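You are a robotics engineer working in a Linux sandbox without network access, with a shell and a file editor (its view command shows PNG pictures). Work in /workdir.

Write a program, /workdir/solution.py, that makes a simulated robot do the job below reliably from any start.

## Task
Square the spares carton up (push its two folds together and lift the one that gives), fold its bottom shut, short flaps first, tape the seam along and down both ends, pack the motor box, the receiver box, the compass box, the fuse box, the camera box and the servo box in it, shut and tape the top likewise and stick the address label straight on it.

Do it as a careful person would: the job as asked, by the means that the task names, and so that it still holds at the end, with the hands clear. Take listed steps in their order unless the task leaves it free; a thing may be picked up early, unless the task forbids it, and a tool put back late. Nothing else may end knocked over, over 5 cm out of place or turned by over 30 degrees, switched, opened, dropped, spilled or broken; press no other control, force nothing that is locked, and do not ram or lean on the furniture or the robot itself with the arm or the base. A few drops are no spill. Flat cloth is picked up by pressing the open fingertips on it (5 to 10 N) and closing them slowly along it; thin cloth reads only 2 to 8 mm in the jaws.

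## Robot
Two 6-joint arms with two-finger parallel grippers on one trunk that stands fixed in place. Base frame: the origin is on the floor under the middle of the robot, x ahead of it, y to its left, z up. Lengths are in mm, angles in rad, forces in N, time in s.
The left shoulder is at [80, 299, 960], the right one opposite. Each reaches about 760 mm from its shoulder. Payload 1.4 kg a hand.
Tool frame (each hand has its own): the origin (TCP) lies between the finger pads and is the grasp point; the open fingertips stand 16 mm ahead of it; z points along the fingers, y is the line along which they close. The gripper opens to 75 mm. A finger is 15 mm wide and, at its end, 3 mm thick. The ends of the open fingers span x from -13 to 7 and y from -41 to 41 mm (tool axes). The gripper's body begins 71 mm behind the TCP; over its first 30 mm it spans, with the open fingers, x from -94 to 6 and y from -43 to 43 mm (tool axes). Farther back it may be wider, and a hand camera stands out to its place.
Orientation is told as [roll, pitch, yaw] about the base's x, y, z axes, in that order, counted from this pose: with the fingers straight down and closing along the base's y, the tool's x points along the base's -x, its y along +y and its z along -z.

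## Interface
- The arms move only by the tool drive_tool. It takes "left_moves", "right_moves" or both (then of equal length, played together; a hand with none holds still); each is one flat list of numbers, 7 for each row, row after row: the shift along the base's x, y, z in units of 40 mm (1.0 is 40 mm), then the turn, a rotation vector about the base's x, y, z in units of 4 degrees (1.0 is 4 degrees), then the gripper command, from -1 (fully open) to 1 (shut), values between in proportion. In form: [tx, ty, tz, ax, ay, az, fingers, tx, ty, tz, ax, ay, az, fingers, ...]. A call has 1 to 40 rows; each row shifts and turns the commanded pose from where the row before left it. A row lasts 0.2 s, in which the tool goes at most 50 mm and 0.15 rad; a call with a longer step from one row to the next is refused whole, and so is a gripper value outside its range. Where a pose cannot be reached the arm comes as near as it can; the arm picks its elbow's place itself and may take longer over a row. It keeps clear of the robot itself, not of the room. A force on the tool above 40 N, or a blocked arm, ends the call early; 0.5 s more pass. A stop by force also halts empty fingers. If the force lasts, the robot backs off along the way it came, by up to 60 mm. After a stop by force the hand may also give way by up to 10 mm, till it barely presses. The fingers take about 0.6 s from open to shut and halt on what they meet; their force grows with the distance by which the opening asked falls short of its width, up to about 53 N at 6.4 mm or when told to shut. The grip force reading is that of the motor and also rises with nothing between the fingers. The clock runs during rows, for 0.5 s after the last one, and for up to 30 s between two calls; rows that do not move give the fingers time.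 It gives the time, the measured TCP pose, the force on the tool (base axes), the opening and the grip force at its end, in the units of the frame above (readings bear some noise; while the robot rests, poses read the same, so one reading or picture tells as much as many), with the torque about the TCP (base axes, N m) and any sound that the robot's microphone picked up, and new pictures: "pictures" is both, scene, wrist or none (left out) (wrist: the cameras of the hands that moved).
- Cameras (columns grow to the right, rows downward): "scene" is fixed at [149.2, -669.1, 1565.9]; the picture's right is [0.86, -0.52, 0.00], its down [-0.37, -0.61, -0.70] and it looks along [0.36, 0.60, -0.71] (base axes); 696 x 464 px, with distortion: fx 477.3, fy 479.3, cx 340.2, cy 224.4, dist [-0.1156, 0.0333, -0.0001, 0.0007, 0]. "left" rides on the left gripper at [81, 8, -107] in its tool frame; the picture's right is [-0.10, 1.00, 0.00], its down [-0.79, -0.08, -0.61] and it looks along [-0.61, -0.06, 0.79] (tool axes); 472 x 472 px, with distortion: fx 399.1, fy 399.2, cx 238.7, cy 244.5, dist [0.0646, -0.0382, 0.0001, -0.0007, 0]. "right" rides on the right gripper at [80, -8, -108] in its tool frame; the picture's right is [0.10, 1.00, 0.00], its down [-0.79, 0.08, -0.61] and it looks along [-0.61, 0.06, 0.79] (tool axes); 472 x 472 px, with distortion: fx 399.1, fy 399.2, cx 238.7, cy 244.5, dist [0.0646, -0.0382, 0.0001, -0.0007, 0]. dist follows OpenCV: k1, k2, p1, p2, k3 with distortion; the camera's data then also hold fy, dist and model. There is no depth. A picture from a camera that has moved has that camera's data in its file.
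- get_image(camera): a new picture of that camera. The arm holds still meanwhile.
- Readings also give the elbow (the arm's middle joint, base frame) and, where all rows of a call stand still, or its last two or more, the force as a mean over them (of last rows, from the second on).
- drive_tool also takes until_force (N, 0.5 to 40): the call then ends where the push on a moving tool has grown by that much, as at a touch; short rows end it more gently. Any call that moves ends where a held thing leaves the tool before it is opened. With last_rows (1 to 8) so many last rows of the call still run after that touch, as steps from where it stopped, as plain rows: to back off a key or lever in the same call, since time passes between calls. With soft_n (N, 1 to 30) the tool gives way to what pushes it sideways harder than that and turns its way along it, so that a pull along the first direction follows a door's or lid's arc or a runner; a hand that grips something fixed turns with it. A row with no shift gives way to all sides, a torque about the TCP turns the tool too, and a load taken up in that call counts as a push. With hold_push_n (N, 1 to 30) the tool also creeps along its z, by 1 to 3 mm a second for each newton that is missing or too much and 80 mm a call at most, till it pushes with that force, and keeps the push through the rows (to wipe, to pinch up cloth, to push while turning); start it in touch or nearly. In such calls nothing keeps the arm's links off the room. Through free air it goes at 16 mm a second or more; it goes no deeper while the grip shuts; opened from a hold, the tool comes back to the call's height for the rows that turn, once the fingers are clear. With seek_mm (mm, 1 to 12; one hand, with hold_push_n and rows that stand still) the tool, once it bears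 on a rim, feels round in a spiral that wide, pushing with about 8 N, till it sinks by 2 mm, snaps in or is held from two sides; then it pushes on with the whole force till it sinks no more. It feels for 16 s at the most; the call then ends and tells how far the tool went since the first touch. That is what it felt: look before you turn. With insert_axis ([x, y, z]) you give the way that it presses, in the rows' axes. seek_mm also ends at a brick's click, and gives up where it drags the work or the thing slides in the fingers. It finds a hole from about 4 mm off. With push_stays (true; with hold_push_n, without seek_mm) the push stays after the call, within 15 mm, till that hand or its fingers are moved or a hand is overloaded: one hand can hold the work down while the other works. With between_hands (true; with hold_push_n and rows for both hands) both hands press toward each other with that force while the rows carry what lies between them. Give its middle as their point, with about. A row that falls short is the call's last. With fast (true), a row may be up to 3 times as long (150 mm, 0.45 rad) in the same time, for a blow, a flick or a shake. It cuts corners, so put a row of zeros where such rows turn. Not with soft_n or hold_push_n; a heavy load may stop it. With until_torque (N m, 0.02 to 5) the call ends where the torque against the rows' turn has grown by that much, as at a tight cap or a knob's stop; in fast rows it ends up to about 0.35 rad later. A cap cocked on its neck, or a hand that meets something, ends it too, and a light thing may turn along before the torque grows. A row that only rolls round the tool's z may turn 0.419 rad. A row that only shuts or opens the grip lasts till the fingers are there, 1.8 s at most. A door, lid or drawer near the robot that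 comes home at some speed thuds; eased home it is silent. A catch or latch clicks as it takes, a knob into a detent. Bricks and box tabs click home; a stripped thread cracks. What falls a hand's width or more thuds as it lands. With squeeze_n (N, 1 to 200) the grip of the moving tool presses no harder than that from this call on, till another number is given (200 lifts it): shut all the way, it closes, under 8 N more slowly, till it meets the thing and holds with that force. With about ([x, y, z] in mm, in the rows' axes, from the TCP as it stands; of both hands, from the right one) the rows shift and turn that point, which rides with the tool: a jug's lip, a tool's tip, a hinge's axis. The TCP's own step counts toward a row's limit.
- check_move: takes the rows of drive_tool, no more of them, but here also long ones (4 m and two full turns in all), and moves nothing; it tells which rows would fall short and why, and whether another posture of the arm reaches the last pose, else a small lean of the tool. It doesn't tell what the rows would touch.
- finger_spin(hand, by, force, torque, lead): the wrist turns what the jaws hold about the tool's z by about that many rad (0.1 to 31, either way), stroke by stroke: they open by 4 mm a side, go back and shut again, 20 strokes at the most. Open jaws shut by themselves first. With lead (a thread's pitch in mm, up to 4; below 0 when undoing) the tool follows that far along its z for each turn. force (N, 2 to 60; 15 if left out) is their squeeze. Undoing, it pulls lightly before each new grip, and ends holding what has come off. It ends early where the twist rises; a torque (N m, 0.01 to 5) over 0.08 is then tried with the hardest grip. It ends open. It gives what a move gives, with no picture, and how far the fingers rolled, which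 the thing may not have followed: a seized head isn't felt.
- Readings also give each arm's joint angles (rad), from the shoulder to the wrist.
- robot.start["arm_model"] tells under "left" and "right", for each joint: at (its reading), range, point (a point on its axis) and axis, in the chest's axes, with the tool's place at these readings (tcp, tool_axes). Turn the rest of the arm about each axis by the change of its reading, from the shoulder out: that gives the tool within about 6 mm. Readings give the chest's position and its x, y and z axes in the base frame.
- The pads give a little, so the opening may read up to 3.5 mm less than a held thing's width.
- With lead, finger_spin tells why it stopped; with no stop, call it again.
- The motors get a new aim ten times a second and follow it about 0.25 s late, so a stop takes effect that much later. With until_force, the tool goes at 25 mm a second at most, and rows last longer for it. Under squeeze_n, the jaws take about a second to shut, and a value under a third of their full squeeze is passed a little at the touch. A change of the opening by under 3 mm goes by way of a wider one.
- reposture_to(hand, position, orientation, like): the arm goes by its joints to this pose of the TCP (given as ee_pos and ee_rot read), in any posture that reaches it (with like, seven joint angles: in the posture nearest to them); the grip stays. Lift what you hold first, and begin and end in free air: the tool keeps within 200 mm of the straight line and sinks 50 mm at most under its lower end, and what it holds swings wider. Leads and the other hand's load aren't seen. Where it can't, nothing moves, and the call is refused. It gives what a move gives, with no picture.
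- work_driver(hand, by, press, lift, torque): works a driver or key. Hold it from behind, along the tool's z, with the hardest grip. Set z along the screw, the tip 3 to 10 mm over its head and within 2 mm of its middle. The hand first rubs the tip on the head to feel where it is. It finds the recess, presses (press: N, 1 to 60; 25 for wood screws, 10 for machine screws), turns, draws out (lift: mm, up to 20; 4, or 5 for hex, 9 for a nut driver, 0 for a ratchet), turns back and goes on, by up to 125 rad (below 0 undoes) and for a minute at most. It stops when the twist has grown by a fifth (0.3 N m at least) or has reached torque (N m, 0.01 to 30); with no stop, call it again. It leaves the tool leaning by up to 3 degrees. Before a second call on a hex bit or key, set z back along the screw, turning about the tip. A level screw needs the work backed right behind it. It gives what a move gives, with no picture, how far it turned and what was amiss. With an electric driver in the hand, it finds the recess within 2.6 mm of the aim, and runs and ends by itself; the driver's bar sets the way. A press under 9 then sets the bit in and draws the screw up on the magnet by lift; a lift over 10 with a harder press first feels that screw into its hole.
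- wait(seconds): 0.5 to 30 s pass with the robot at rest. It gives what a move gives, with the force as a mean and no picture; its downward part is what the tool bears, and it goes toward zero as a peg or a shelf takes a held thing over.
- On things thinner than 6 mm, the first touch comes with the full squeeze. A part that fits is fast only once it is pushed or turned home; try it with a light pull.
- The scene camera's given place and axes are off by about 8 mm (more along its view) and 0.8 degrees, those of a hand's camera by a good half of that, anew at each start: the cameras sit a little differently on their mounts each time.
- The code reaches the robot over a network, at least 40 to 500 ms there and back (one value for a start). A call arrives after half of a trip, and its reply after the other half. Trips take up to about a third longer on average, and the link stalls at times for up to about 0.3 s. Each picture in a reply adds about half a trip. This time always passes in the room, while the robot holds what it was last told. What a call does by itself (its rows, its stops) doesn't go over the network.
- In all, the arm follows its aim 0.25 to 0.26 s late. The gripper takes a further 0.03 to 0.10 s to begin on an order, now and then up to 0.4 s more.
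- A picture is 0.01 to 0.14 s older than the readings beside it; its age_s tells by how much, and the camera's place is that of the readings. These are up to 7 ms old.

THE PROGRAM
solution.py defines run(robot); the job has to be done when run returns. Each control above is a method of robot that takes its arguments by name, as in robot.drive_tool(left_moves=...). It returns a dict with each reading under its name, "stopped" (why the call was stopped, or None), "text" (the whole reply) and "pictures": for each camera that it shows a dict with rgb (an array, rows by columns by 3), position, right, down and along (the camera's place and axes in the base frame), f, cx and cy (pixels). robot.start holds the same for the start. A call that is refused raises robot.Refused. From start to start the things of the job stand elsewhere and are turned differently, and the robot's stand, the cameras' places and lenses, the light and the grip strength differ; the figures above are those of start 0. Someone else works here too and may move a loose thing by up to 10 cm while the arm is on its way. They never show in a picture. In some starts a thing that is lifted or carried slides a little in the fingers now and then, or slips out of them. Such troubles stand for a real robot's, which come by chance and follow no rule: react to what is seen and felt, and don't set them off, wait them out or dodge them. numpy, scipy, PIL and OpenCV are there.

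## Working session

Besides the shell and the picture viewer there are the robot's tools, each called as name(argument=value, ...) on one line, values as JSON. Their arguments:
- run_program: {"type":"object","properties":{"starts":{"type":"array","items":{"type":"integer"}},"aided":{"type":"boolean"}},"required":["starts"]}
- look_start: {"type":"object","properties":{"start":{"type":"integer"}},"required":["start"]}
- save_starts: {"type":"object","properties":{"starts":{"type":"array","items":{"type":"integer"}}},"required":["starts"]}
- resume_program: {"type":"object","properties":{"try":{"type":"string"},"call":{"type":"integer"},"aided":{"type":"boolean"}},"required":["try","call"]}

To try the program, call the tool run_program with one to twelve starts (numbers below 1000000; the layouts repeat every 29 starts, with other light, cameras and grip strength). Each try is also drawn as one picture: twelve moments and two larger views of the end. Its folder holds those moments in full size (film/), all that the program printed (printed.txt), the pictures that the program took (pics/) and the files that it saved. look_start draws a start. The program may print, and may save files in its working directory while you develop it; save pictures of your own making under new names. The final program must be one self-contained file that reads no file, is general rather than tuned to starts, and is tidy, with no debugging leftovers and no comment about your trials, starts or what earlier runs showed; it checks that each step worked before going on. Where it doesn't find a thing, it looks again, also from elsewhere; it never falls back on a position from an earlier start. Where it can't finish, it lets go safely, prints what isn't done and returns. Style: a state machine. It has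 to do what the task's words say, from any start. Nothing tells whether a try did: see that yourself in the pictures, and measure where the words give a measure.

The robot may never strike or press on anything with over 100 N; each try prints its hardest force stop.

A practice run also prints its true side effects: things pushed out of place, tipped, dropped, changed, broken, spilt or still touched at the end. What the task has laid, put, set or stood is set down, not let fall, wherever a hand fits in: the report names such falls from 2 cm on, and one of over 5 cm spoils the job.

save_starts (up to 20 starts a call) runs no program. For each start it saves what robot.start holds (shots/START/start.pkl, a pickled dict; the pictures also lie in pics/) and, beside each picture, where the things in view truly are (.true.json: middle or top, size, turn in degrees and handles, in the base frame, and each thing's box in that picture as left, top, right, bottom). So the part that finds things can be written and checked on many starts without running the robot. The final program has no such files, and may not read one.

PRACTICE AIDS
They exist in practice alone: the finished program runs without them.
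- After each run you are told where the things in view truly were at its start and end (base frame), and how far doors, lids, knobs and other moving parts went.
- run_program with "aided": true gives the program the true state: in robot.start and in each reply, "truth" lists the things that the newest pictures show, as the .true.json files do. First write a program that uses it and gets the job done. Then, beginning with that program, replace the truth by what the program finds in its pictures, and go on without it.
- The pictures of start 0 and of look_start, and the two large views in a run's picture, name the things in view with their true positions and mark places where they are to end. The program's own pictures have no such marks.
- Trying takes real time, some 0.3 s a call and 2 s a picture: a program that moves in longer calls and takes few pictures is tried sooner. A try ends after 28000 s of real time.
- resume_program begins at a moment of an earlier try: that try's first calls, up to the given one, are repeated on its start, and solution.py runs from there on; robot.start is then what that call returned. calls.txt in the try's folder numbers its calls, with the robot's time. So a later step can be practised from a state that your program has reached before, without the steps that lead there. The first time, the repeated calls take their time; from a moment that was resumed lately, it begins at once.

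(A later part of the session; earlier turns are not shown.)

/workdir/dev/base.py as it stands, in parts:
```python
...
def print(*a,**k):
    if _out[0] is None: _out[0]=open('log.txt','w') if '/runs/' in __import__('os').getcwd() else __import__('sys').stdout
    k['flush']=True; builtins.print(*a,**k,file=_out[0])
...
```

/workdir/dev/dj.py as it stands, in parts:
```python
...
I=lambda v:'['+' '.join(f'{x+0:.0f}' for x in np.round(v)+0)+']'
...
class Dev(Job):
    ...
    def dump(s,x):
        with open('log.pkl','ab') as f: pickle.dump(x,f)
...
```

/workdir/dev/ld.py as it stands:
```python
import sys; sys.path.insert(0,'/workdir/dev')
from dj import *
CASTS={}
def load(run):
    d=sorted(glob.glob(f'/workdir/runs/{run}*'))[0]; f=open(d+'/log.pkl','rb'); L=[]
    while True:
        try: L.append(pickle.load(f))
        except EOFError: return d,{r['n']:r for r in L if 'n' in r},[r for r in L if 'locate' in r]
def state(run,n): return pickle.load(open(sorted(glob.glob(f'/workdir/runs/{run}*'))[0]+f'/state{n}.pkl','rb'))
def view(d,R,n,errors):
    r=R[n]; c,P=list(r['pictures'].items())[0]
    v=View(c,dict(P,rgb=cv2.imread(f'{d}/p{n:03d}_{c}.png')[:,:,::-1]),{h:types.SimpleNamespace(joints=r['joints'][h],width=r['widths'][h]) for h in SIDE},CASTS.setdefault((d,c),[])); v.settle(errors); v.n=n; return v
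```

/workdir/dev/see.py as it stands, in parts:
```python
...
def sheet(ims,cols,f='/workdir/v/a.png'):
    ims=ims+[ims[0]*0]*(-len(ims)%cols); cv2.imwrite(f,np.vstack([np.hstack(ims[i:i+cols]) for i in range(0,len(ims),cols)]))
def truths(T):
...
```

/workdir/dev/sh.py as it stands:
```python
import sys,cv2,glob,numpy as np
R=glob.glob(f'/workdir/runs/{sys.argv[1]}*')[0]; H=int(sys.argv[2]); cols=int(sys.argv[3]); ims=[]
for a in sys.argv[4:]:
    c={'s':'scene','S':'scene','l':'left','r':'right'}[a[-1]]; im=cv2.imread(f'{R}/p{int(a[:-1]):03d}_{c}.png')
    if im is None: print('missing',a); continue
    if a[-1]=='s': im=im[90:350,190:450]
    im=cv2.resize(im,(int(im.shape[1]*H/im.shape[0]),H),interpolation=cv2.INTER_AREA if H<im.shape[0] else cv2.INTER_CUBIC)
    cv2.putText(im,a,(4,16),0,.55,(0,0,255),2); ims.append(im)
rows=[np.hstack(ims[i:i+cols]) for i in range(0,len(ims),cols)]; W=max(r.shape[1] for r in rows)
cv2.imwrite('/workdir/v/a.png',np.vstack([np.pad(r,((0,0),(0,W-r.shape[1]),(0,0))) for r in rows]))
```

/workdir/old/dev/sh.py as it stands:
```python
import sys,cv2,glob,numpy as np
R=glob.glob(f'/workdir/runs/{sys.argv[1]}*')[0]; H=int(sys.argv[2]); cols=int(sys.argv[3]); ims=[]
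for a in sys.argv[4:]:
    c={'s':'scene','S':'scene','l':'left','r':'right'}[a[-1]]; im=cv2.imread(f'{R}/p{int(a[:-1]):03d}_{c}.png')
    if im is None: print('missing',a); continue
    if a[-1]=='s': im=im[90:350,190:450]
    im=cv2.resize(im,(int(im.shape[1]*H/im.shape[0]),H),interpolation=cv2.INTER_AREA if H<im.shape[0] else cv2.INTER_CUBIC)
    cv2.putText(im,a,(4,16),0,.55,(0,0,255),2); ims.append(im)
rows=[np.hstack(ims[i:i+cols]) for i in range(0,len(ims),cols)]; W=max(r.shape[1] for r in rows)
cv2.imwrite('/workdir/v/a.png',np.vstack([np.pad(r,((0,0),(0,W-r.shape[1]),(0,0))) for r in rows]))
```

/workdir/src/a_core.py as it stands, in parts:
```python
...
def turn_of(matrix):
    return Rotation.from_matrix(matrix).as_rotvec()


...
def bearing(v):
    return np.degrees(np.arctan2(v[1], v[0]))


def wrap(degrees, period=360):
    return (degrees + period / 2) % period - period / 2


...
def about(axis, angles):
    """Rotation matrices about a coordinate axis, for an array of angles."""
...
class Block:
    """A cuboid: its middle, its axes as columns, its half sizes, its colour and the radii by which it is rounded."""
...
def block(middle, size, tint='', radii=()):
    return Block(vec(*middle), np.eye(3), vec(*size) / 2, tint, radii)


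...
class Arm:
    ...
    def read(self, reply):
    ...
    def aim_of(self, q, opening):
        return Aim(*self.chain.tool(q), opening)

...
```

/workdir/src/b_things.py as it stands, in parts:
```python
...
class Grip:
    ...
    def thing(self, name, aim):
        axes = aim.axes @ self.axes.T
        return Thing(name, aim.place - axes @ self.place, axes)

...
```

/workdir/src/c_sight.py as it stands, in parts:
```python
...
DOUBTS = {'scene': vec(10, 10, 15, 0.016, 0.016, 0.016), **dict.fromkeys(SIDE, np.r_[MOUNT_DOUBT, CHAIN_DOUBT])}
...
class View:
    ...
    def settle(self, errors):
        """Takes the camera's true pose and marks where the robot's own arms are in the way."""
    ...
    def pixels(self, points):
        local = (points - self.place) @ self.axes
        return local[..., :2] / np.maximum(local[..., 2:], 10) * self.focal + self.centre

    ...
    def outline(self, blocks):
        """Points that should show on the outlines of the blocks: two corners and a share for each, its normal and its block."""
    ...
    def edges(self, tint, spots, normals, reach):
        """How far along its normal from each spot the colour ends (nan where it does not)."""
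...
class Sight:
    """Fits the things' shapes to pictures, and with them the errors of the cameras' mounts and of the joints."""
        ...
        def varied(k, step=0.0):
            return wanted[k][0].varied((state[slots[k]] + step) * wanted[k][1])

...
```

```bash
cd /workdir && dev/ll 051_start10 160 194 180; dev/ll 051_start17 142 184 180; dev/ll 051_start5 412 446 180
```

```text
--- 051_start10
 #160 R[398 -82 963] e[0 1 -1] F[0 0 -1] lb=95 rb=95 
== fetch_gun #161 t=286
 see163 carton[442 -21 871] D134 sh92 fl[1 0 -3 0 92 92 92 92] d[0 1 0]-1 true sh92 fl[. 0 -2 0 90 95 90 95] sup0.97/150
 see167 gun[332 -446 769] y58 d[-2 -2 0]-0 sup0.83/160
 #168 R[449 -352 767] e[0 2 -2] F[-1 0 0] w75 lb=95 rb=95 
 #169 R[449 -351 766] e[-1 3 -3] F[0 -1 0] w22 lb=95 rb=95 
 #170 R[450 -354 921] e[2 2 2] F[0 2 0] w22 lb=95 rb=95 
 hold#172 gun [5 0 -15] [0 -10 0] d[-1 -1 7] sup0.83/156
== tape_seam #173 t=304
 hold#177 gun [-3 0 8] [0 2 0] d[2 1 5] sup0.92/147
 #178 R[534 -120 876] e[-3 1 -2] F[1 0 1] w22 lb=95 rb=95 
 #179 R[538 -119 878] e[0 2 0] F[2 -1 0] w22 lb=95 rb=95 
 #180 R[538 -121 877] e[1 0 -1] F[0 0 1] w22 lb=95 rb=95 
 #181 R[527 -110 882] e[-2 2 3] F[4 -4 2] w22 lb=95 rb=95 
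 #182 R[526 -111 882] e[-3 1 4] F[7 -4 1] w22 lb=95 rb=95 
!! TROUBLE the tape does not stick
 #186 L[425 0 969] e[2 2 -1] F[-1 0 0] w48 bb=55 fb=56 lb=95 rb=95 
 #187 L[425 -1 971] e[2 1 1] F[0 0 1] w48 bb=53 fb=55 lb=95 rb=95 
 #188 L[423 -2 971] e[1 0 1] F[0 0 0] w48 bb=53 fb=55 lb=95 rb=95 
 #189 R[582 -159 1057] e[2 -3 5] F[3 0 1] w22 bb=53 fb=55 lb=95 rb=95 
 #190 R[580 -157 1053] e[-1 -1 0] F[1 0 1] w22 bb=53 fb=55 lb=95 rb=95 
== fold_long_flaps #192 t=350
!! TROUBLE no free way for the right arm
--- 051_start17
== fetch_gun #142 t=314
 see144 carton[434 -30 871] D127 sh92 fl[0 0 6 0 91 96 89 92] d[-2 -2 -1]-1 true sh92 fl[. . . . 90 97 89 96] sup0.95/219
 see148 gun[546 -475 769] y51 d[-1 -4 0]+0 sup0.89/165
 #149 R[673 -398 769] e[-2 0 0] F[0 0 0] w74 lb=96 rb=97 
 #150 R[673 -398 766] e[-1 -1 -3] F[-1 1 -1] w22 lb=96 rb=97 
 #151 R[676 -402 927] e[3 -2 9] F[-3 2 0] w22 lb=96 rb=97 
 hold#153 gun [-4 -1 -8] [0 -3 0] d[0 -2 5] sup0.90/175
== tape_seam #154 t=338
 hold#158 gun [-1 1 2] [0 3 0] d[-1 0 4] sup0.79/175
 #159 R[516 -141 879] e[-1 0 1] F[1 0 2] w22 lb=96 rb=97 
 #160 R[517 -140 879] e[0 1 1] F[0 1 1] w22 lb=96 rb=97 
 #161 R[516 -140 878] e[-1 1 0] F[0 -1 1] w22 lb=96 rb=97 
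 #162 R[503 -127 875] e[-7 4 -3] F[2 -4 1] w22 lb=96 rb=97 !! heard: rip
 #163 R[503 -127 911] e[-6 4 -2] F[4 -3 0] w22 lb=96 rb=97 !! heard: rip
 #164 R[502 -115 934] e[7 -2 -1] F[-1 -2 8] w22 lb=96 rb=97 !! heard: rip
 #165 R[507 -110 936] e[29 -22 1] F[2 -4 8] w22 lb=96 rb=97 
 #166 R[500 -129 897] e[23 -41 -38] F[3 -3 1] w22 lb=96 rb=97 !! heard: rip
 #167 R[501 -122 893] e[40 -56 -42] F[4 -5 1] w22 lb=96 rb=97 
 #168 R[498 -124 889] e[37 -58 -46] F[4 -5 1] w22 lb=96 rb=97 !! heard: rip
 #169 L[436 85 918] e[1 9 -5] F[0 0 14] w5 lb=96 rb=97 
 #170 R[404 -52 887] e[-27 -26 -48] F[2 1 1] w22 lb=96 rb=97 
 #171 R[402 -51 885] e[-29 -25 -50] F[3 1 1] w22 lb=96 rb=97 !! heard: snap
!! TROUBLE the tape does not stick
 #175 L[405 145 906] e[3 2 7] F[-2 -1 0] lb=96 rb=97 
 #176 L[406 145 906] e[3 1 6] F[1 0 0] lb=96 rb=97 
 #177 L[403 144 900] e[1 0 0] F[-1 1 0] lb=96 rb=97 
 #178 R[469 -71 1081] e[3 2 2] F[1 0 0] w22 lb=96 rb=97 
 #179 R[465 -74 1076] e[-1 -1 -2] F[2 1 1] w22 lb=96 rb=97 
 #180 R[465 -73 1076] e[-1 0 -2] F[0 0 -1] w22 lb=96 rb=97 
== fold_long_flaps #182 t=415
!! TROUBLE no free way for the right arm
--- 051_start5
 see413 carton[444 -21 791] D143 sh88 fl[86 89 90 90 92 92 83 92] d[-2 -3 -2]-0 true sh88 fl[. 90 90 90 90 96 82 95] sup0.93/198
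 see417 gun[422 -463 769] y29 d[-3 -5 0]+1 sup0.88/155
 #418 R[569 -437 767] e[-1 2 -2] F[0 -1 0] w75 bt=82 lt=95 rt=96 
 #419 R[569 -437 766] e[-1 1 -3] F[-1 -1 2] w22 bt=82 lt=95 rt=96 
 #420 R[570 -441 922] e[3 -1 4] F[0 0 1] w22 bt=82 lt=95 rt=96 
 hold#422 gun [1 -1 -13] [0 -8 0] d[-3 -5 7] sup0.94/142
== tape_seam #423 t=806
 hold#427 gun [2 0 6] [0 -3 0] d[2 -2 9] sup0.85/158
 #428 R[551 -104 795] e[-3 0 -4] F[3 0 1] w22 bt=82 lt=95 rt=96 
 #429 R[552 -103 795] e[-3 1 -4] F[0 0 1] w22 bt=82 lt=95 rt=96 
 #430 R[555 -104 799] e[1 0 0] F[0 0 0] w22 bt=82 lt=95 rt=96 
 #431 R[546 -94 806] e[1 2 7] F[5 -4 2] w22 bt=82 lt=95 rt=96 
 #432 R[546 -96 808] e[1 1 10] F[5 -2 1] w22 bt=82 lt=95 rt=96 
!! TROUBLE the tape does not stick
 #436 L[421 27 898] e[-1 0 2] F[1 -1 0] w45 bt=48 ft=53 lt=95 rt=96 
 #437 L[420 29 895] e[-2 2 0] F[2 -1 0] w45 bt=48 ft=53 lt=95 rt=96 
 #438 L[422 27 897] e[0 0 1] F[-1 1 0] w45 bt=48 ft=53 lt=95 rt=96 
 #439 R[608 -133 984] e[3 -2 8] F[2 1 1] w22 bt=48 ft=53 lt=95 rt=96 
 #440 R[603 -133 975] e[-1 -2 0] F[2 -1 0] w22 bt=48 ft=53 lt=95 rt=96 
 #441 R[602 -132 975] e[-2 0 0] F[1 0 0] w22 bt=48 ft=53 lt=95 rt=96 
== fold_long_flaps #444 t=857
 see446 carton[401 5 793] D139 sh87 fl[86 90 90 90 53 92 48 92] d[1 -1 1]+0 true sh88 fl[. . 90 . 53 96 48 95] sup0.99/255
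!! TROUBLE a place is out of reach of the left arm
```

```bash
cd /workdir && cat dev/see.py | cut -c1-260; python3 - <<'E'
import sys; sys.path.insert(0,'dev')
from ld import *
d,R,L=load('051_start9')
for n in (164,168,169,172,173,174):
    print(n,list(R[n]['pictures']),[ {k:v for k,v in t.items() if k!='box'} for t in R[n]['truth'] if 'gun' in t['name']])
print([t['name'] for t in R[173]['truth']])
E
python3 dev/sh.py 051_start9 440 3 172r 174l 173s 182r 181l 180s
```

```text
from dv import *
from c_sight import *
import types
def load_views(run,sel=None):
    d=glob.glob(f'/workdir/runs/{run}')[0]; L=pickle.load(open(d+'/log.pkl','rb')); out=[]
    for r in L:
        for c,P in r['pictures'].items():
            f=f"{d}/p{r['n']:03d}_{c}.png"
            if (sel is not None and r['n'] not in sel) or not os.path.exists(f): continue
            v=View(c,dict(P,rgb=cv2.imread(f)[:,:,::-1]),{h:types.SimpleNamespace(joints=r['joints'][h],width=r['widths'][h]) for h in SIDE},[]); v.n=r['n']; out.append(v)
    return out,L
def draw(v,things,H=400,crop=False):
    im=np.clip(v.rgb*140*(.6+.4*v.open[...,None]),0,255).astype(np.uint8)[:,:,::-1].copy(); k=H/im.shape[0]; o=np.zeros(2)
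    B=[b for t in things for b in t.blocks]; a,b,sh,P,N,ow=v.outline(B); px=v.pixels(P)
    if v.camera=='scene':
        c=v.pixels(vec(450,0,800)); r=min(int((300 if crop else 620)*v.focal[0]/v.depths(vec(450,0,800))),230); o=np.clip(c-r,0,vec(*v.size)-2*r).astype(int); im=im[o[1]:o[1]+2*r,o[0]:o[0]+2*r]; k=H/(2*r)
    im=cv2.resize(im,(H,H),interpolation=cv2.INTER_AREA if k<1 else cv2.INTER_CUBIC)
    for i in set(ow):
        m=v.edges(B[i].tint,px[ow==i],N[ow==i],3)
        for p,e in zip(px[ow==i],m): cv2.circle(im,((p-o+.5)*k-.5).round().astype(int),1,(0,255,0) if abs(e)<2 else (255,0,255),-1)
    cv2.putText(im,f'{getattr(v,"n","")}{v.camera[0]}',(4,16),0,.55,(0,0,255),2); return im
def sheet(ims,cols,f='/workdir/v/a.png'):
    ims=ims+[ims[0]*0]*(-len(ims)%cols); cv2.imwrite(f,np.vstack([np.hstack(ims[i:i+cols]) for i in range(0,len(ims),cols)]))
def truths(T):
    T={t['name']:t for t in T}; o={}; Rz=lambda a:turn(Z*rad(a))
    for k in BOXES:
        if k+' box' in T: t=T[k+' box']; o[k]=Thing(k,vec(*t['centre'])-Z*t['size'][2]/2,Rz(t['yaw']))
    if 'red tape gun' in T: t=T['red tape gun']; o['gun']=Thing('gun',vec(*t['centre'])+Rz(t['yaw'])@vec(141,-50,0),Rz(t['yaw']))
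    if 'address label' in T: t=T['address label']; o['feeder']=o['label']=Thing('feeder',vec(*t['centre']),Rz(t['yaw']+90))
    r=true_carton(T.values())
    if r: o['carton']=Carton('carton',r[0],r[1],np.degrees(r[2]),vec(*[T.get(f'spares carton {w} {"bottom" if e<0 else "top"} flap',{}).get('now',np.nan) for w,e in FLAPS]))
    return o
def diff(a,t):
    per={'motor':90,'compass':90}.get(a.name,180 if a.name in BOXES else 360)
    return f"{a.name[:4]}{I(np.r_[(a.place-t.place)[:2 if abs(a.place[2]-t.place[2])<1.5 else 3],wrap(bearing(a.axes[:,0])-bearing(t.axes[:,0]),per)])}"
164 ['right'] [{'name': 'red tape gun', 'centre': [390.0, -426.0, 769.0], 'size': [307.0, 125.0, 58.0], 'yaw': 50.0, 'tilt': 0, 'foot_top_z': [740.0, 798.0], 'handles': [[343.0, -508.0, 769.0]]}]
168 ['right'] [{'name': 'red tape gun', 'centre': [392.0, -428.0, 922.0], 'size': [307.0, 125.0, 58.0], 'yaw': 49.0, 'tilt': 1, 'foot_top_z': [891.0, 953.0], 'handles': [[343.0, -510.0, 921.0]]}]
169 ['scene'] [{'name': 'red tape gun', 'centre': [392.0, -428.0, 922.0], 'size': [307.0, 125.0, 58.0], 'yaw': 49.0, 'tilt': 1, 'foot_top_z': [891.0, 953.0], 'handles': [[343.0, -510.0, 921.0]]}]
172 ['right'] [{'name': 'red tape gun', 'centre': [620.0, -179.0, 1062.0], 'size': [307.0, 125.0, 58.0], 'yaw': 165.0, 'tilt': 81, 'foot_top_z': [894.0, 1230.0], 'handles': [[640.0, -177.0, 1155.0]]}]
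173 ['scene'] [{'name': 'red tape gun', 'centre': [620.0, -179.0, 1062.0], 'size': [307.0, 125.0, 58.0], 'yaw': 165.0, 'tilt': 81, 'foot_top_z': [894.0, 1230.0], 'handles': [[640.0, -177.0, 1155.0]]}]
174 ['left'] [{'name': 'red tape gun', 'centre': [620.0, -179.0, 1062.0], 'size': [307.0, 125.0, 58.0], 'yaw': 165.0, 'tilt': 81, 'foot_top_z': [894.0, 1230.0], 'handles': [[640.0, -177.0, 1155.0]]}]
['spares carton', 'spares carton inside', 'fuse box', 'address label', 'spares carton front bottom flap', 'spares carton left bottom flap', 'spares carton back bottom flap', 'red tape gun', 'spares carton right bottom flap', 'spares carton back wall', 'spares carton right wall', 'spares carton front top flap', 'spares carton right top flap', 'label feeder']
```

View /workdir/v/a.png

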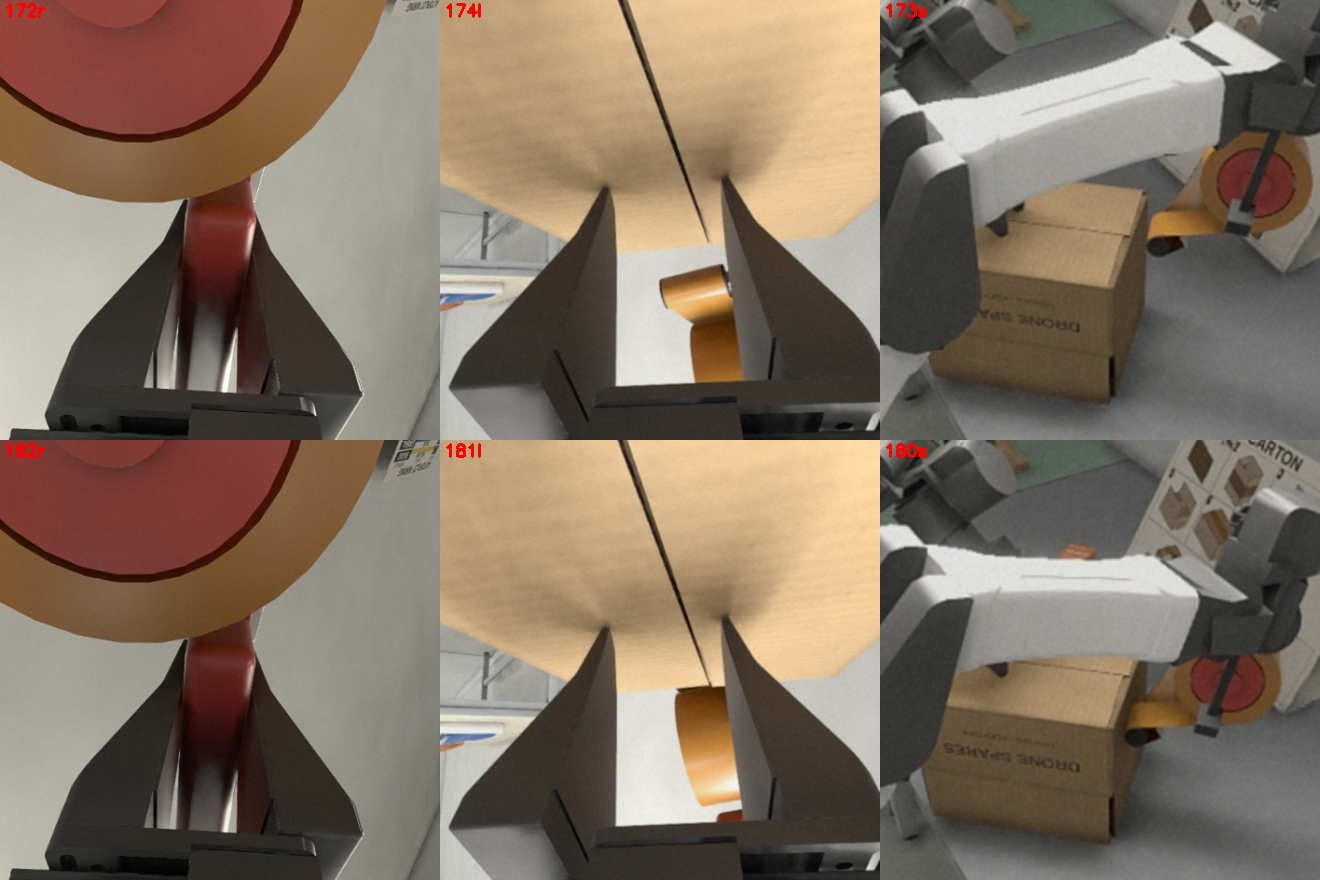

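```bash
cd /workdir && cat > dev/gh.py <<'E'
"""logged gun holds with the true gun"""
import sys,re; sys.path.insert(0,'/workdir/dev')
from ld import *
from see import draw,sheet
def true_gun(T,guess,shift):
    t=[t for t in T if 'gun' in t['name']][0]; p,R=shift
    def res(x):
        g=guess.varied(x); c,h=[R.T@(g.at(*l)-p) for l in [(-141,50,0),(-234,33.3,0)]]
        zs=abs(g.axes[2])@vec(307,125,58)
        return np.r_[c-t['centre'],h-t['handles'][0],np.degrees(np.arccos(g.axes[2,2]))-t['tilt'],(zs-np.ptp(t['foot_top_z']))*.7,wrap(bearing(R.T@g.axes[:,0])-t['yaw'])*(t['tilt']<30),x[3:]*.1]
    return guess.varied(least_squares(res,np.full(6,.1)).x)
def cases(prefixes):
    for d in sorted(sum([glob.glob(f'/workdir/runs/{p}*') for p in prefixes],[])):
        if not os.path.exists(d+'/log.txt'): continue
        txt=open(d+'/log.txt').read(); M=re.findall(r'hold#(\d+) gun.*\n== tape_seam #(\d+).*\n hold#(\d+) gun',txt)
        if not M: continue
        run=os.path.basename(d); f=open(d+'/log.pkl','rb'); R={}
        while True:
            try: r=pickle.load(f)
            except EOFError: break
            if 'n' in r: R[r['n']]=r
        for a,s,b in M:
            a,s,b=int(a),int(s),int(b); S=pickle.load(open(f'{d}/state{s}.pkl','rb')); E=S['sight'].errors; arm=S['arms']['right']
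            for c in DOUBTS: CASTS[d,c]=list(S.get('casts',{}).get(c,[]))
            out=dict(run=run,n=b,S=S)
            for key,ns in [('pick',(a-1,a)),('tape',(b-2,b-1,b))]:
                V=[view(d,R,n,E) for n in ns]; now=arm.aim_of(R[ns[0]]['joints']['right'],0); nom=TAPING_GRIP.thing('gun',now)
                out[key]=dict(views=V,now=now,nom=nom,true=true_gun(R[ns[0]]['truth'],nom,S['shift_']))
            T={t['name']:t for n in range(b-2,b+1) for t in R[n]['truth']}; t=truths(T.values()).get('carton'); p,Q=S['shift_']
            out['dc']=S['things']['carton'].place-(Q@t.place+p)
            yield out
if __name__=='__main__':
    C=list(cases(['050','051'])); pickle.dump(C,open('/tmp/gh.pkl','wb'))
    for c in C:
        top,seam,far=c['S']['things']['carton'].lid(); B=np.array([seam,far,Z]); o=f"{c['run']} #{c['n']} D{bearing(seam):.0f} carton{I(B@c['dc'])}"
        for k in ('pick','tape'):
            n,t=c[k]['nom'],c[k]['true']; M=B if k=='tape' else t.axes.T
            o+=f" | {k} nominal-true roller{I(M@(n.place-t.place))} grip{I(M@(n.at(-184,33,0)-t.at(-184,33,0)))} turn{I(np.degrees(turn_of(t.axes.T@n.axes)))}"
        builtins.print(o)
E
python3 dev/gh.py
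```

```text
051_start10 #177 D134 carton[0 1 0] | pick nominal-true roller[0 0 -1] grip[1 1 -2] turn[1 0 0] | tape nominal-true roller[-2 -5 5] grip[0 6 4] turn[0 -3 0]
051_start10 #254 D133 carton[0 2 -2] | pick nominal-true roller[0 1 0] grip[0 1 0] turn[1 0 0] | tape nominal-true roller[-2 4 2] grip[-1 5 2] turn[1 0 0]
051_start12 #158 D129 carton[-3 -3 0] | pick nominal-true roller[-2 0 -2] grip[-2 0 -1] turn[1 0 0] | tape nominal-true roller[-2 4 1] grip[-1 5 2] turn[-1 0 0]
051_start17 #158 D127 carton[-1 -1 -1] | pick nominal-true roller[-5 -2 0] grip[-6 -3 -1] turn[0 0 0] | tape nominal-true roller[-2 6 7] grip[-1 5 8] turn[1 0 0]
051_start17 #246 D132 carton[-2 -2 -1] | pick nominal-true roller[-4 -3 0] grip[-4 -3 0] turn[0 0 0] | tape nominal-true roller[-4 5 5] grip[-2 4 6] turn[-1 0 1]
051_start17 #513 D130 carton[0 -2 1] | pick nominal-true roller[-6 -4 -1] grip[-6 -3 -1] turn[0 0 0] | tape nominal-true roller[-4 7 7] grip[-1 5 8] turn[1 0 1]
051_start2 #227 D132 carton[1 -2 -1] | pick nominal-true roller[-4 -1 -4] grip[-4 -1 -3] turn[0 0 0] | tape nominal-true roller[-1 3 5] grip[-2 5 4] turn[-2 0 0]
051_start22 #249 D135 carton[0 -1 -1] | pick nominal-true roller[-3 -2 2] grip[-3 -3 2] turn[-1 0 0] | tape nominal-true roller[-3 2 4] grip[-2 3 5] turn[-2 0 1]
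051_start22 #561 D133 carton[0 0 0] | pick nominal-true roller[-4 -2 -4] grip[-4 -2 -3] turn[0 0 0] | tape nominal-true roller[-2 7 8] grip[-2 6 7] turn[1 0 0]
051_start3 #174 D127 carton[0 -1 0] | pick nominal-true roller[-1 0 -1] grip[-1 0 -1] turn[0 0 0] | tape nominal-true roller[-1 0 4] grip[-1 4 3] turn[-2 -1 0]
051_start3 #235 D127 carton[-2 -1 -1] | pick nominal-true roller[-3 0 -4] grip[-3 0 1] turn[6 1 0] | tape nominal-true roller[-4 -10 5] grip[-2 1 5] turn[0 -4 0]
051_start3 #296 D127 carton[-2 -1 -1] | pick nominal-true roller[-1 0 3] grip[-1 0 2] turn[1 0 0] | tape nominal-true roller[-3 -11 1] grip[-1 1 3] turn[0 -4 1]
051_start3 #358 D127 carton[-2 -1 0] | pick nominal-true roller[-1 -1 4] grip[0 0 2] turn[1 -1 0] | tape nominal-true roller[-4 -1 0] grip[-1 1 2] turn[-1 -1 1]
051_start5 #164 D136 carton[-1 -1 0] | pick nominal-true roller[-7 -3 -1] grip[-6 -2 -1] turn[1 0 0] | tape nominal-true roller[-5 5 5] grip[-2 1 7] turn[2 1 1]
051_start5 #427 D143 carton[0 -3 -1] | pick nominal-true roller[-7 -4 0] grip[-7 -2 0] turn[0 0 -1] | tape nominal-true roller[-3 -8 9] grip[-2 1 9] turn[0 -3 0]
051_start6 #166 D125 carton[-1 -1 0] | pick nominal-true roller[-2 -1 -2] grip[-2 1 -1] turn[0 0 0] | tape nominal-true roller[0 -5 7] grip[0 5 5] turn[-1 -3 0]
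051_start6 #226 D125 carton[-2 0 -1] | pick nominal-true roller[-2 -1 -2] grip[-1 0 -1] turn[0 0 0] | tape nominal-true roller[-2 6 1] grip[-1 5 2] turn[2 0 0]
051_start6 #288 D125 carton[-1 -1 0] | pick nominal-true roller[-3 -1 2] grip[-2 1 0] turn[-1 0 -1] | tape nominal-true roller[-3 -15 8] grip[-2 2 6] turn[-1 -5 0]
051_start6 #350 D125 carton[-2 -2 0] | pick nominal-true roller[-1 -1 2] grip[-1 1 0] turn[0 -1 -1] | tape nominal-true roller[1 5 3] grip[0 4 2] turn[2 0 0]
051_start8 #198 D129 carton[-1 0 -1] | pick nominal-true roller[-3 0 0] grip[-3 1 -2] turn[0 0 0] | tape nominal-true roller[2 2 5] grip[2 4 5] turn[-2 -1 0]
051_start8 #259 D129 carton[-3 -1 -1] | pick nominal-true roller[-2 0 1] grip[-2 0 0] turn[0 0 0] | tape nominal-true roller[2 2 2] grip[1 3 2] turn[1 -1 0]
051_start8 #522 D132 carton[1 -2 0] | pick nominal-true roller[-2 -1 0] grip[-2 0 0] turn[0 0 -1] | tape nominal-true roller[-1 -2 2] grip[-1 0 2] turn[-1 0 0]
051_start9 #174 D137 carton[-1 2 -1] | pick nominal-true roller[-1 1 -3] grip[-1 0 -2] turn[0 0 0] | tape nominal-true roller[-3 5 5] grip[-1 5 6] turn[-1 0 1]
051_start9 #252 D134 carton[-1 1 -1] | pick nominal-true roller[-2 0 1] grip[-2 -1 2] turn[0 0 0] | tape nominal-true roller[-5 0 5] grip[-3 1 7] turn[-1 0 1]
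```

```bash
cd /workdir && python3 - <<'E'
import sys; sys.path.insert(0,'dev')
from gh import *
C=pickle.load(open('/tmp/gh.pkl','rb'))
def zoom(v,g,H=440,r=None):
    im=np.clip(v.rgb*140*(.6+.4*v.open[...,None]),0,255).astype(np.uint8)[:,:,::-1].copy()
    B=g.blocks; a,b,sh,P,N,ow=v.outline(B); px=v.pixels(P); o=np.zeros(2); k=H/im.shape[0]
    if r:
        o=np.clip(v.pixels(g.at(-70,35,0))-r,0,vec(*v.size)-2*r).astype(int); im=im[o[1]:o[1]+2*r,o[0]:o[0]+2*r]; k=H/(2*r)
    im=cv2.resize(im,(H,H),interpolation=cv2.INTER_CUBIC)
    for i in set(ow):
        m=v.edges(B[i].tint,px[ow==i],N[ow==i],3)
        for p,e in zip(px[ow==i],m): cv2.circle(im,((p-o+.5)*k-.5).round().astype(int),2,(0,255,0) if abs(e)<2 else (255,0,255),-1)
    return im
ims=[]
for i in (22,14):
    c=C[i]; t=c['tape']; ims+=[zoom(t['views'][0],t['nom']),zoom(t['views'][1],t['true'],r=60),zoom(t['views'][2],t['true'],r=110)]
sheet(ims,3)
E
```

```text
(no output)
```

View /workdir/v/a.png

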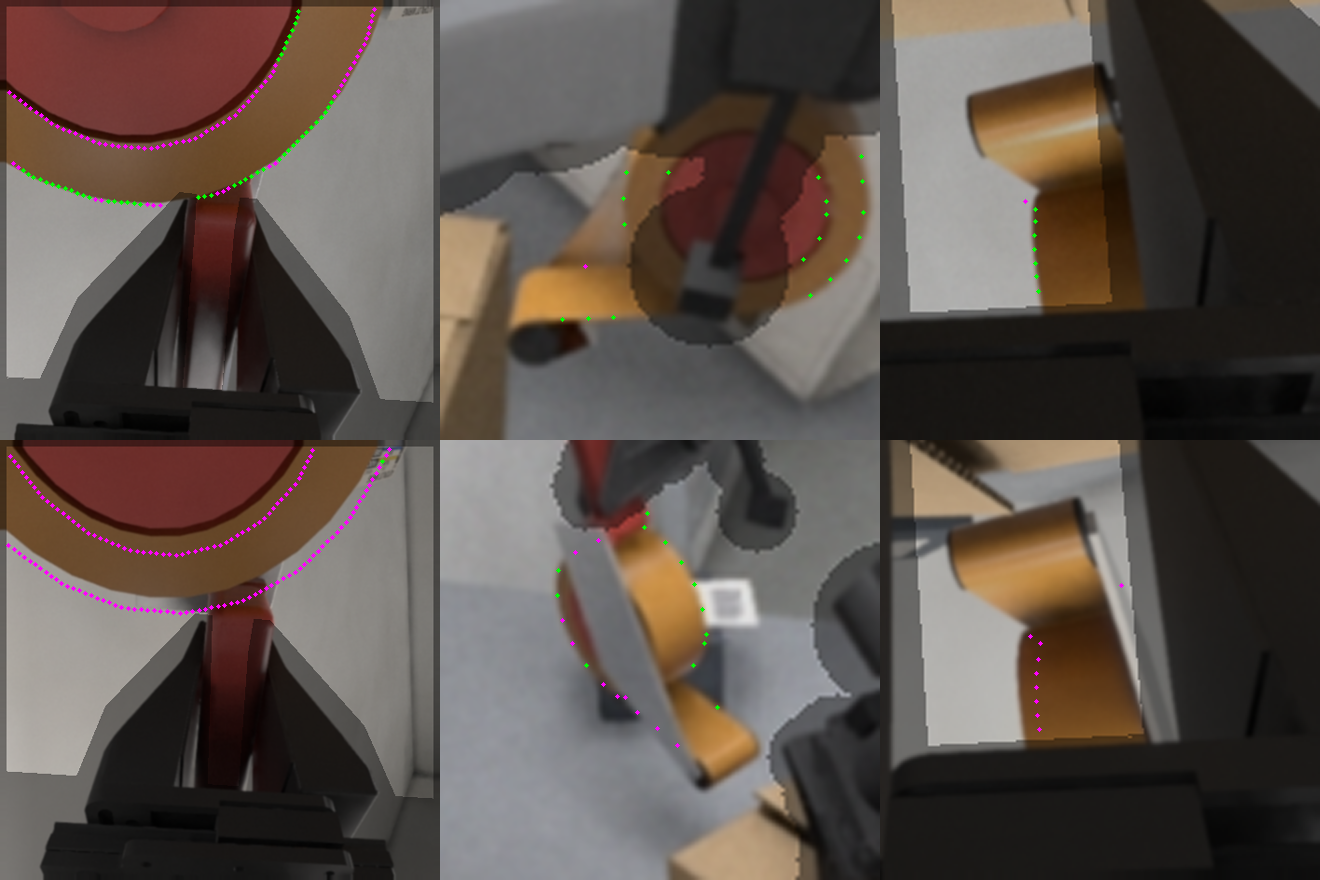

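```bash
cd /workdir && cat > dev/gh2.py <<'E'
import sys; sys.path.insert(0,'dev')
from gh import *
C=pickle.load(open('/tmp/gh.pkl','rb'))
def zoom(v,g,H=440,r=None):
    im=np.clip(v.rgb*140*(.6+.4*v.open[...,None]),0,255).astype(np.uint8)[:,:,::-1].copy()
    B=g.blocks; a,b,sh,P,N,ow=v.outline(B); px=v.pixels(P); o=np.zeros(2); k=H/im.shape[0]
    if r:
        o=np.clip(v.pixels(g.at(-70,35,0))-r,0,vec(*v.size)-2*r).astype(int); im=im[o[1]:o[1]+2*r,o[0]:o[0]+2*r]; k=H/(2*r)
    im=cv2.resize(im,(H,H),interpolation=cv2.INTER_CUBIC)
    for i in set(ow):
        m=v.edges(B[i].tint,px[ow==i],N[ow==i],3)
        for p,e in zip(px[ow==i],m): cv2.circle(im,((p-o+.5)*k-.5).round().astype(int),2,(0,255,0) if abs(e)<2 else (255,0,255),-1)
    return im
def shape(hub=35.5,hz=25.5,roll=53,rw=25,nose=12.3,nw=24,cx=-104,cy=59):
    SHAPES['gun'] = [block((-229, 33, 1), (130, 22, 32.5), 'red', (6, 6, 6)), block((cx, cy, hz), (2*hub, 2*hub, 1), 'red', (hub, hub, 0)),
                 block((cx, cy, 0), (2*roll, 2*roll, 2*rw), 'tape', (roll, roll, 0)), block((0, 0, 0), (2*nose, 2*nose, 2*nw), 'tape', (nose, nose, 0)),
                 Block(vec(-34, 39, 0), about(2, rad(27.5)), vec(0.2, 50, nw), 'tape'),
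                 block((2, 20, 0), (16, 18, 44)), block((0, 0, 26), (24, 24, 2))]
def fresh(t): return replace(t)
E
python3 - <<'E'
import sys; sys.path.insert(0,'dev')
from gh2 import *
shape()
# raw edge misses per block, gun lying on the table before the pick (wrist views), true pose refined
ims=[]
for run in ('051_start9','051_start3','051_start8'):
    d,R,L=load(run)
    for l in [l for l in L if l['guesses'][0].name=='gun'][:2]:
        v=view(d,R,l['locate'][0],l['errors']); S=Sight(); S.errors=l['errors']
        f,=S.fit([v],[(fresh(l['true']),ON_TABLE)],[],(16,12,8,5,3,3)); ims.append(zoom(v,f.thing)); print(run,f.support,I(f.thing.place-l['true'].place))
sheet(ims,3)
E
```

```text
051_start9 0.9289940828402367 [1 -1 0]
051_start9 0.9700598802395209 [0 -4 0]
051_start3 0.9318181818181818 [0 1 0]
051_start3 0.9629629629629629 [-2 -4 0]
051_start8 0.9086021505376344 [-2 1 0]
051_start8 0.9764705882352941 [-3 -3 0]
```

View /workdir/v/a.png

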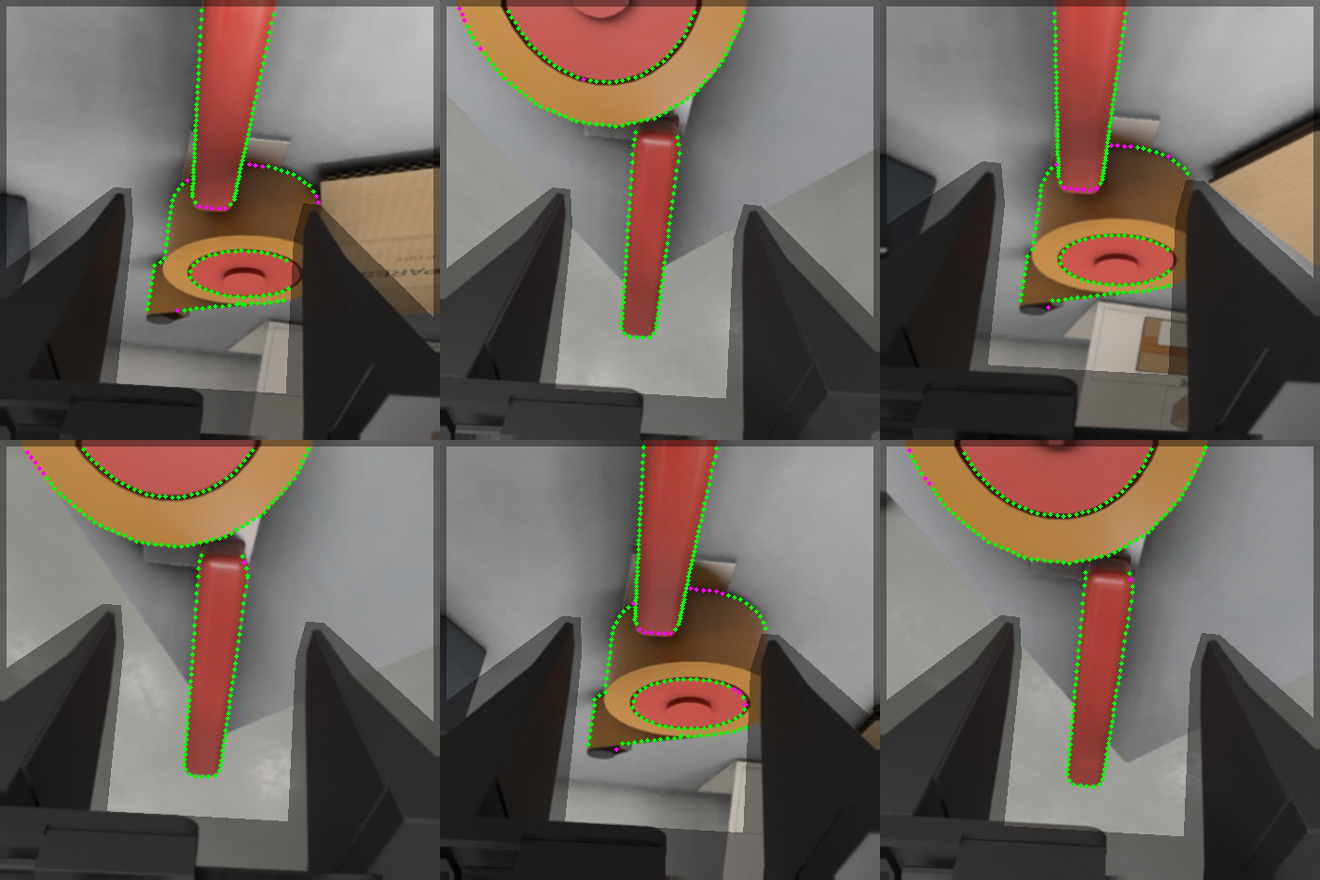

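```bash
cd /workdir && cat > /tmp/e.py <<'E'
import sys; sys.path.insert(0,'dev')
from gh2 import *
def ev(name,key,sel,doubt,play=1,verbose=False):
    E=[];sup=[]; P0=PLAY['right']; PLAY['right']=P0*play
    for c in C:
        t=c[key]; S=c['S']; top,seam,far=S['things']['carton'].lid(); B=np.array([seam,far,Z]) if key=='tape' else t['true'].axes.T
        f,=S['sight'].fit([t['views'][i] for i in sel],[(fresh(t['nom']),doubt)],[fresh(x) for x in S['things'].values()],(28,18,12,8,5,3,3))
        E.append(np.r_[B@(f.thing.place-t['true'].place-c['dc']*(key=='tape')),np.degrees(turn_of(t['true'].axes.T@f.thing.axes))]); sup.append(f.support)
        if verbose: builtins.print('   ',c['run'],I(E[-1]),round(f.support,2),f.count,I(f.doubt))
    PLAY['right']=P0; E=np.array(E); builtins.print(name,'mean',E.mean(0).round(1),'sd',E.std(0).round(1),'max',I(abs(E).max(0)),'sup',np.round([min(sup),np.mean(sup)],2))
if __name__=='__main__':
  for hub in (35.5,37.5):
    shape(hub=hub); builtins.print('hub',hub)
    ev('pick ','pick',(0,1),vec(8,1,8,.5,6.5,.5))
    ev('A    ','tape',(0,1,2),vec(8,1,8,.5,6.5,.5))
    ev('B    ','tape',(1,2),vec(8,5,14,2,4,1.5))
    ev('C    ','tape',(0,1,2),vec(8,5,14,2,4,1.5),4)
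E
python3 /tmp/e.py
```

```text
hub 35.5
pick  mean [-1.5 -1.  -0.9  0.4  1.4 -0.2] sd [1.  1.4 4.1 1.2 1.5 0.3] max [4 4 16 6 5 1] sup [0.78 0.91]
A     mean [-0.4 -3.5  2.9  0.3 -3.   0.6] sd [1.8 2.6 2.2 1.3 1.1 0.5] max [4 8 8 3 5 1] sup [0.65 0.74]
B     mean [-0.1 -4.2 -3.1 -0.2 -1.4  0. ] sd [2.3 2.2 7.1 1.7 0.8 0.5] max [5 10 16 3 4 1] sup [0.54 0.77]
C     mean [-0.1 -3.7 -2.1  2.5 -2.7  0.9] sd [2.  2.3 6.1 1.4 1.3 0.9] max [5 9 14 5 6 2] sup [0.8  0.88]
hub 37.5
pick  mean [ -3.9  -1.1 -15.    0.4   9.   -0.1] sd [1.4 1.3 4.8 1.2 2.3 0.3] max [6 4 20 5 12 1] sup [0.68 0.79]
A     mean [-0.  -1.9  0.7 -0.3  0.2  0.5] sd [1.7 2.6 1.9 1.2 1.  0.5] max [4 7 6 2 2 2] sup [0.55 0.75]
B     mean [ 0.  -4.2 -3.  -0.3 -1.4  0. ] sd [2.3 2.2 7.1 1.7 0.7 0.5] max [5 9 16 3 4 1] sup [0.54 0.77]
C     mean [ 0.1 -3.  -3.3 -1.   0.2  0.6] sd [1.6 2.2 5.3 1.3 1.1 0.7] max [4 6 14 3 3 1] sup [0.58 0.81]
```

```bash
cd /workdir && python3 - <<'E'
import sys; sys.path.insert(0,'dev')
from gh2 import *
shape()
ims=[]
for i in (1,2,3,6,7,9,13,15,21,22):
    c=C[i]; t=c['tape']; g=fresh(t['true']); 
    for v,r in [(t['views'][1],45),(t['views'][2],90)]:
        v.settle(c['S']['sight'].errors)
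        H=330; im=np.clip(v.rgb*140*(.6+.4*v.open[...,None]),0,255).astype(np.uint8)[:,:,::-1].copy()
        B=g.blocks+fresh(c['S']['things']['carton']).blocks; a,b,sh,P,N,ow=v.outline(B); px=v.pixels(P)
        o=np.clip(v.pixels(g.at(-20,10,0))-r,0,vec(*v.size)-2*r).astype(int); im=im[o[1]:o[1]+2*r,o[0]:o[0]+2*r]; k=H/(2*r)
        im=cv2.resize(im,(H,H),interpolation=cv2.INTER_CUBIC)
        for p in px: cv2.circle(im,((p-o+.5)*k-.5).round().astype(int),2,(255,0,255),-1)
        cv2.putText(im,c['run'][4:],(4,16),0,.55,(0,0,255),2); ims.append(im)
sheet(ims[::2]+ims[1::2],5)
E
```

```text
(no output)
```

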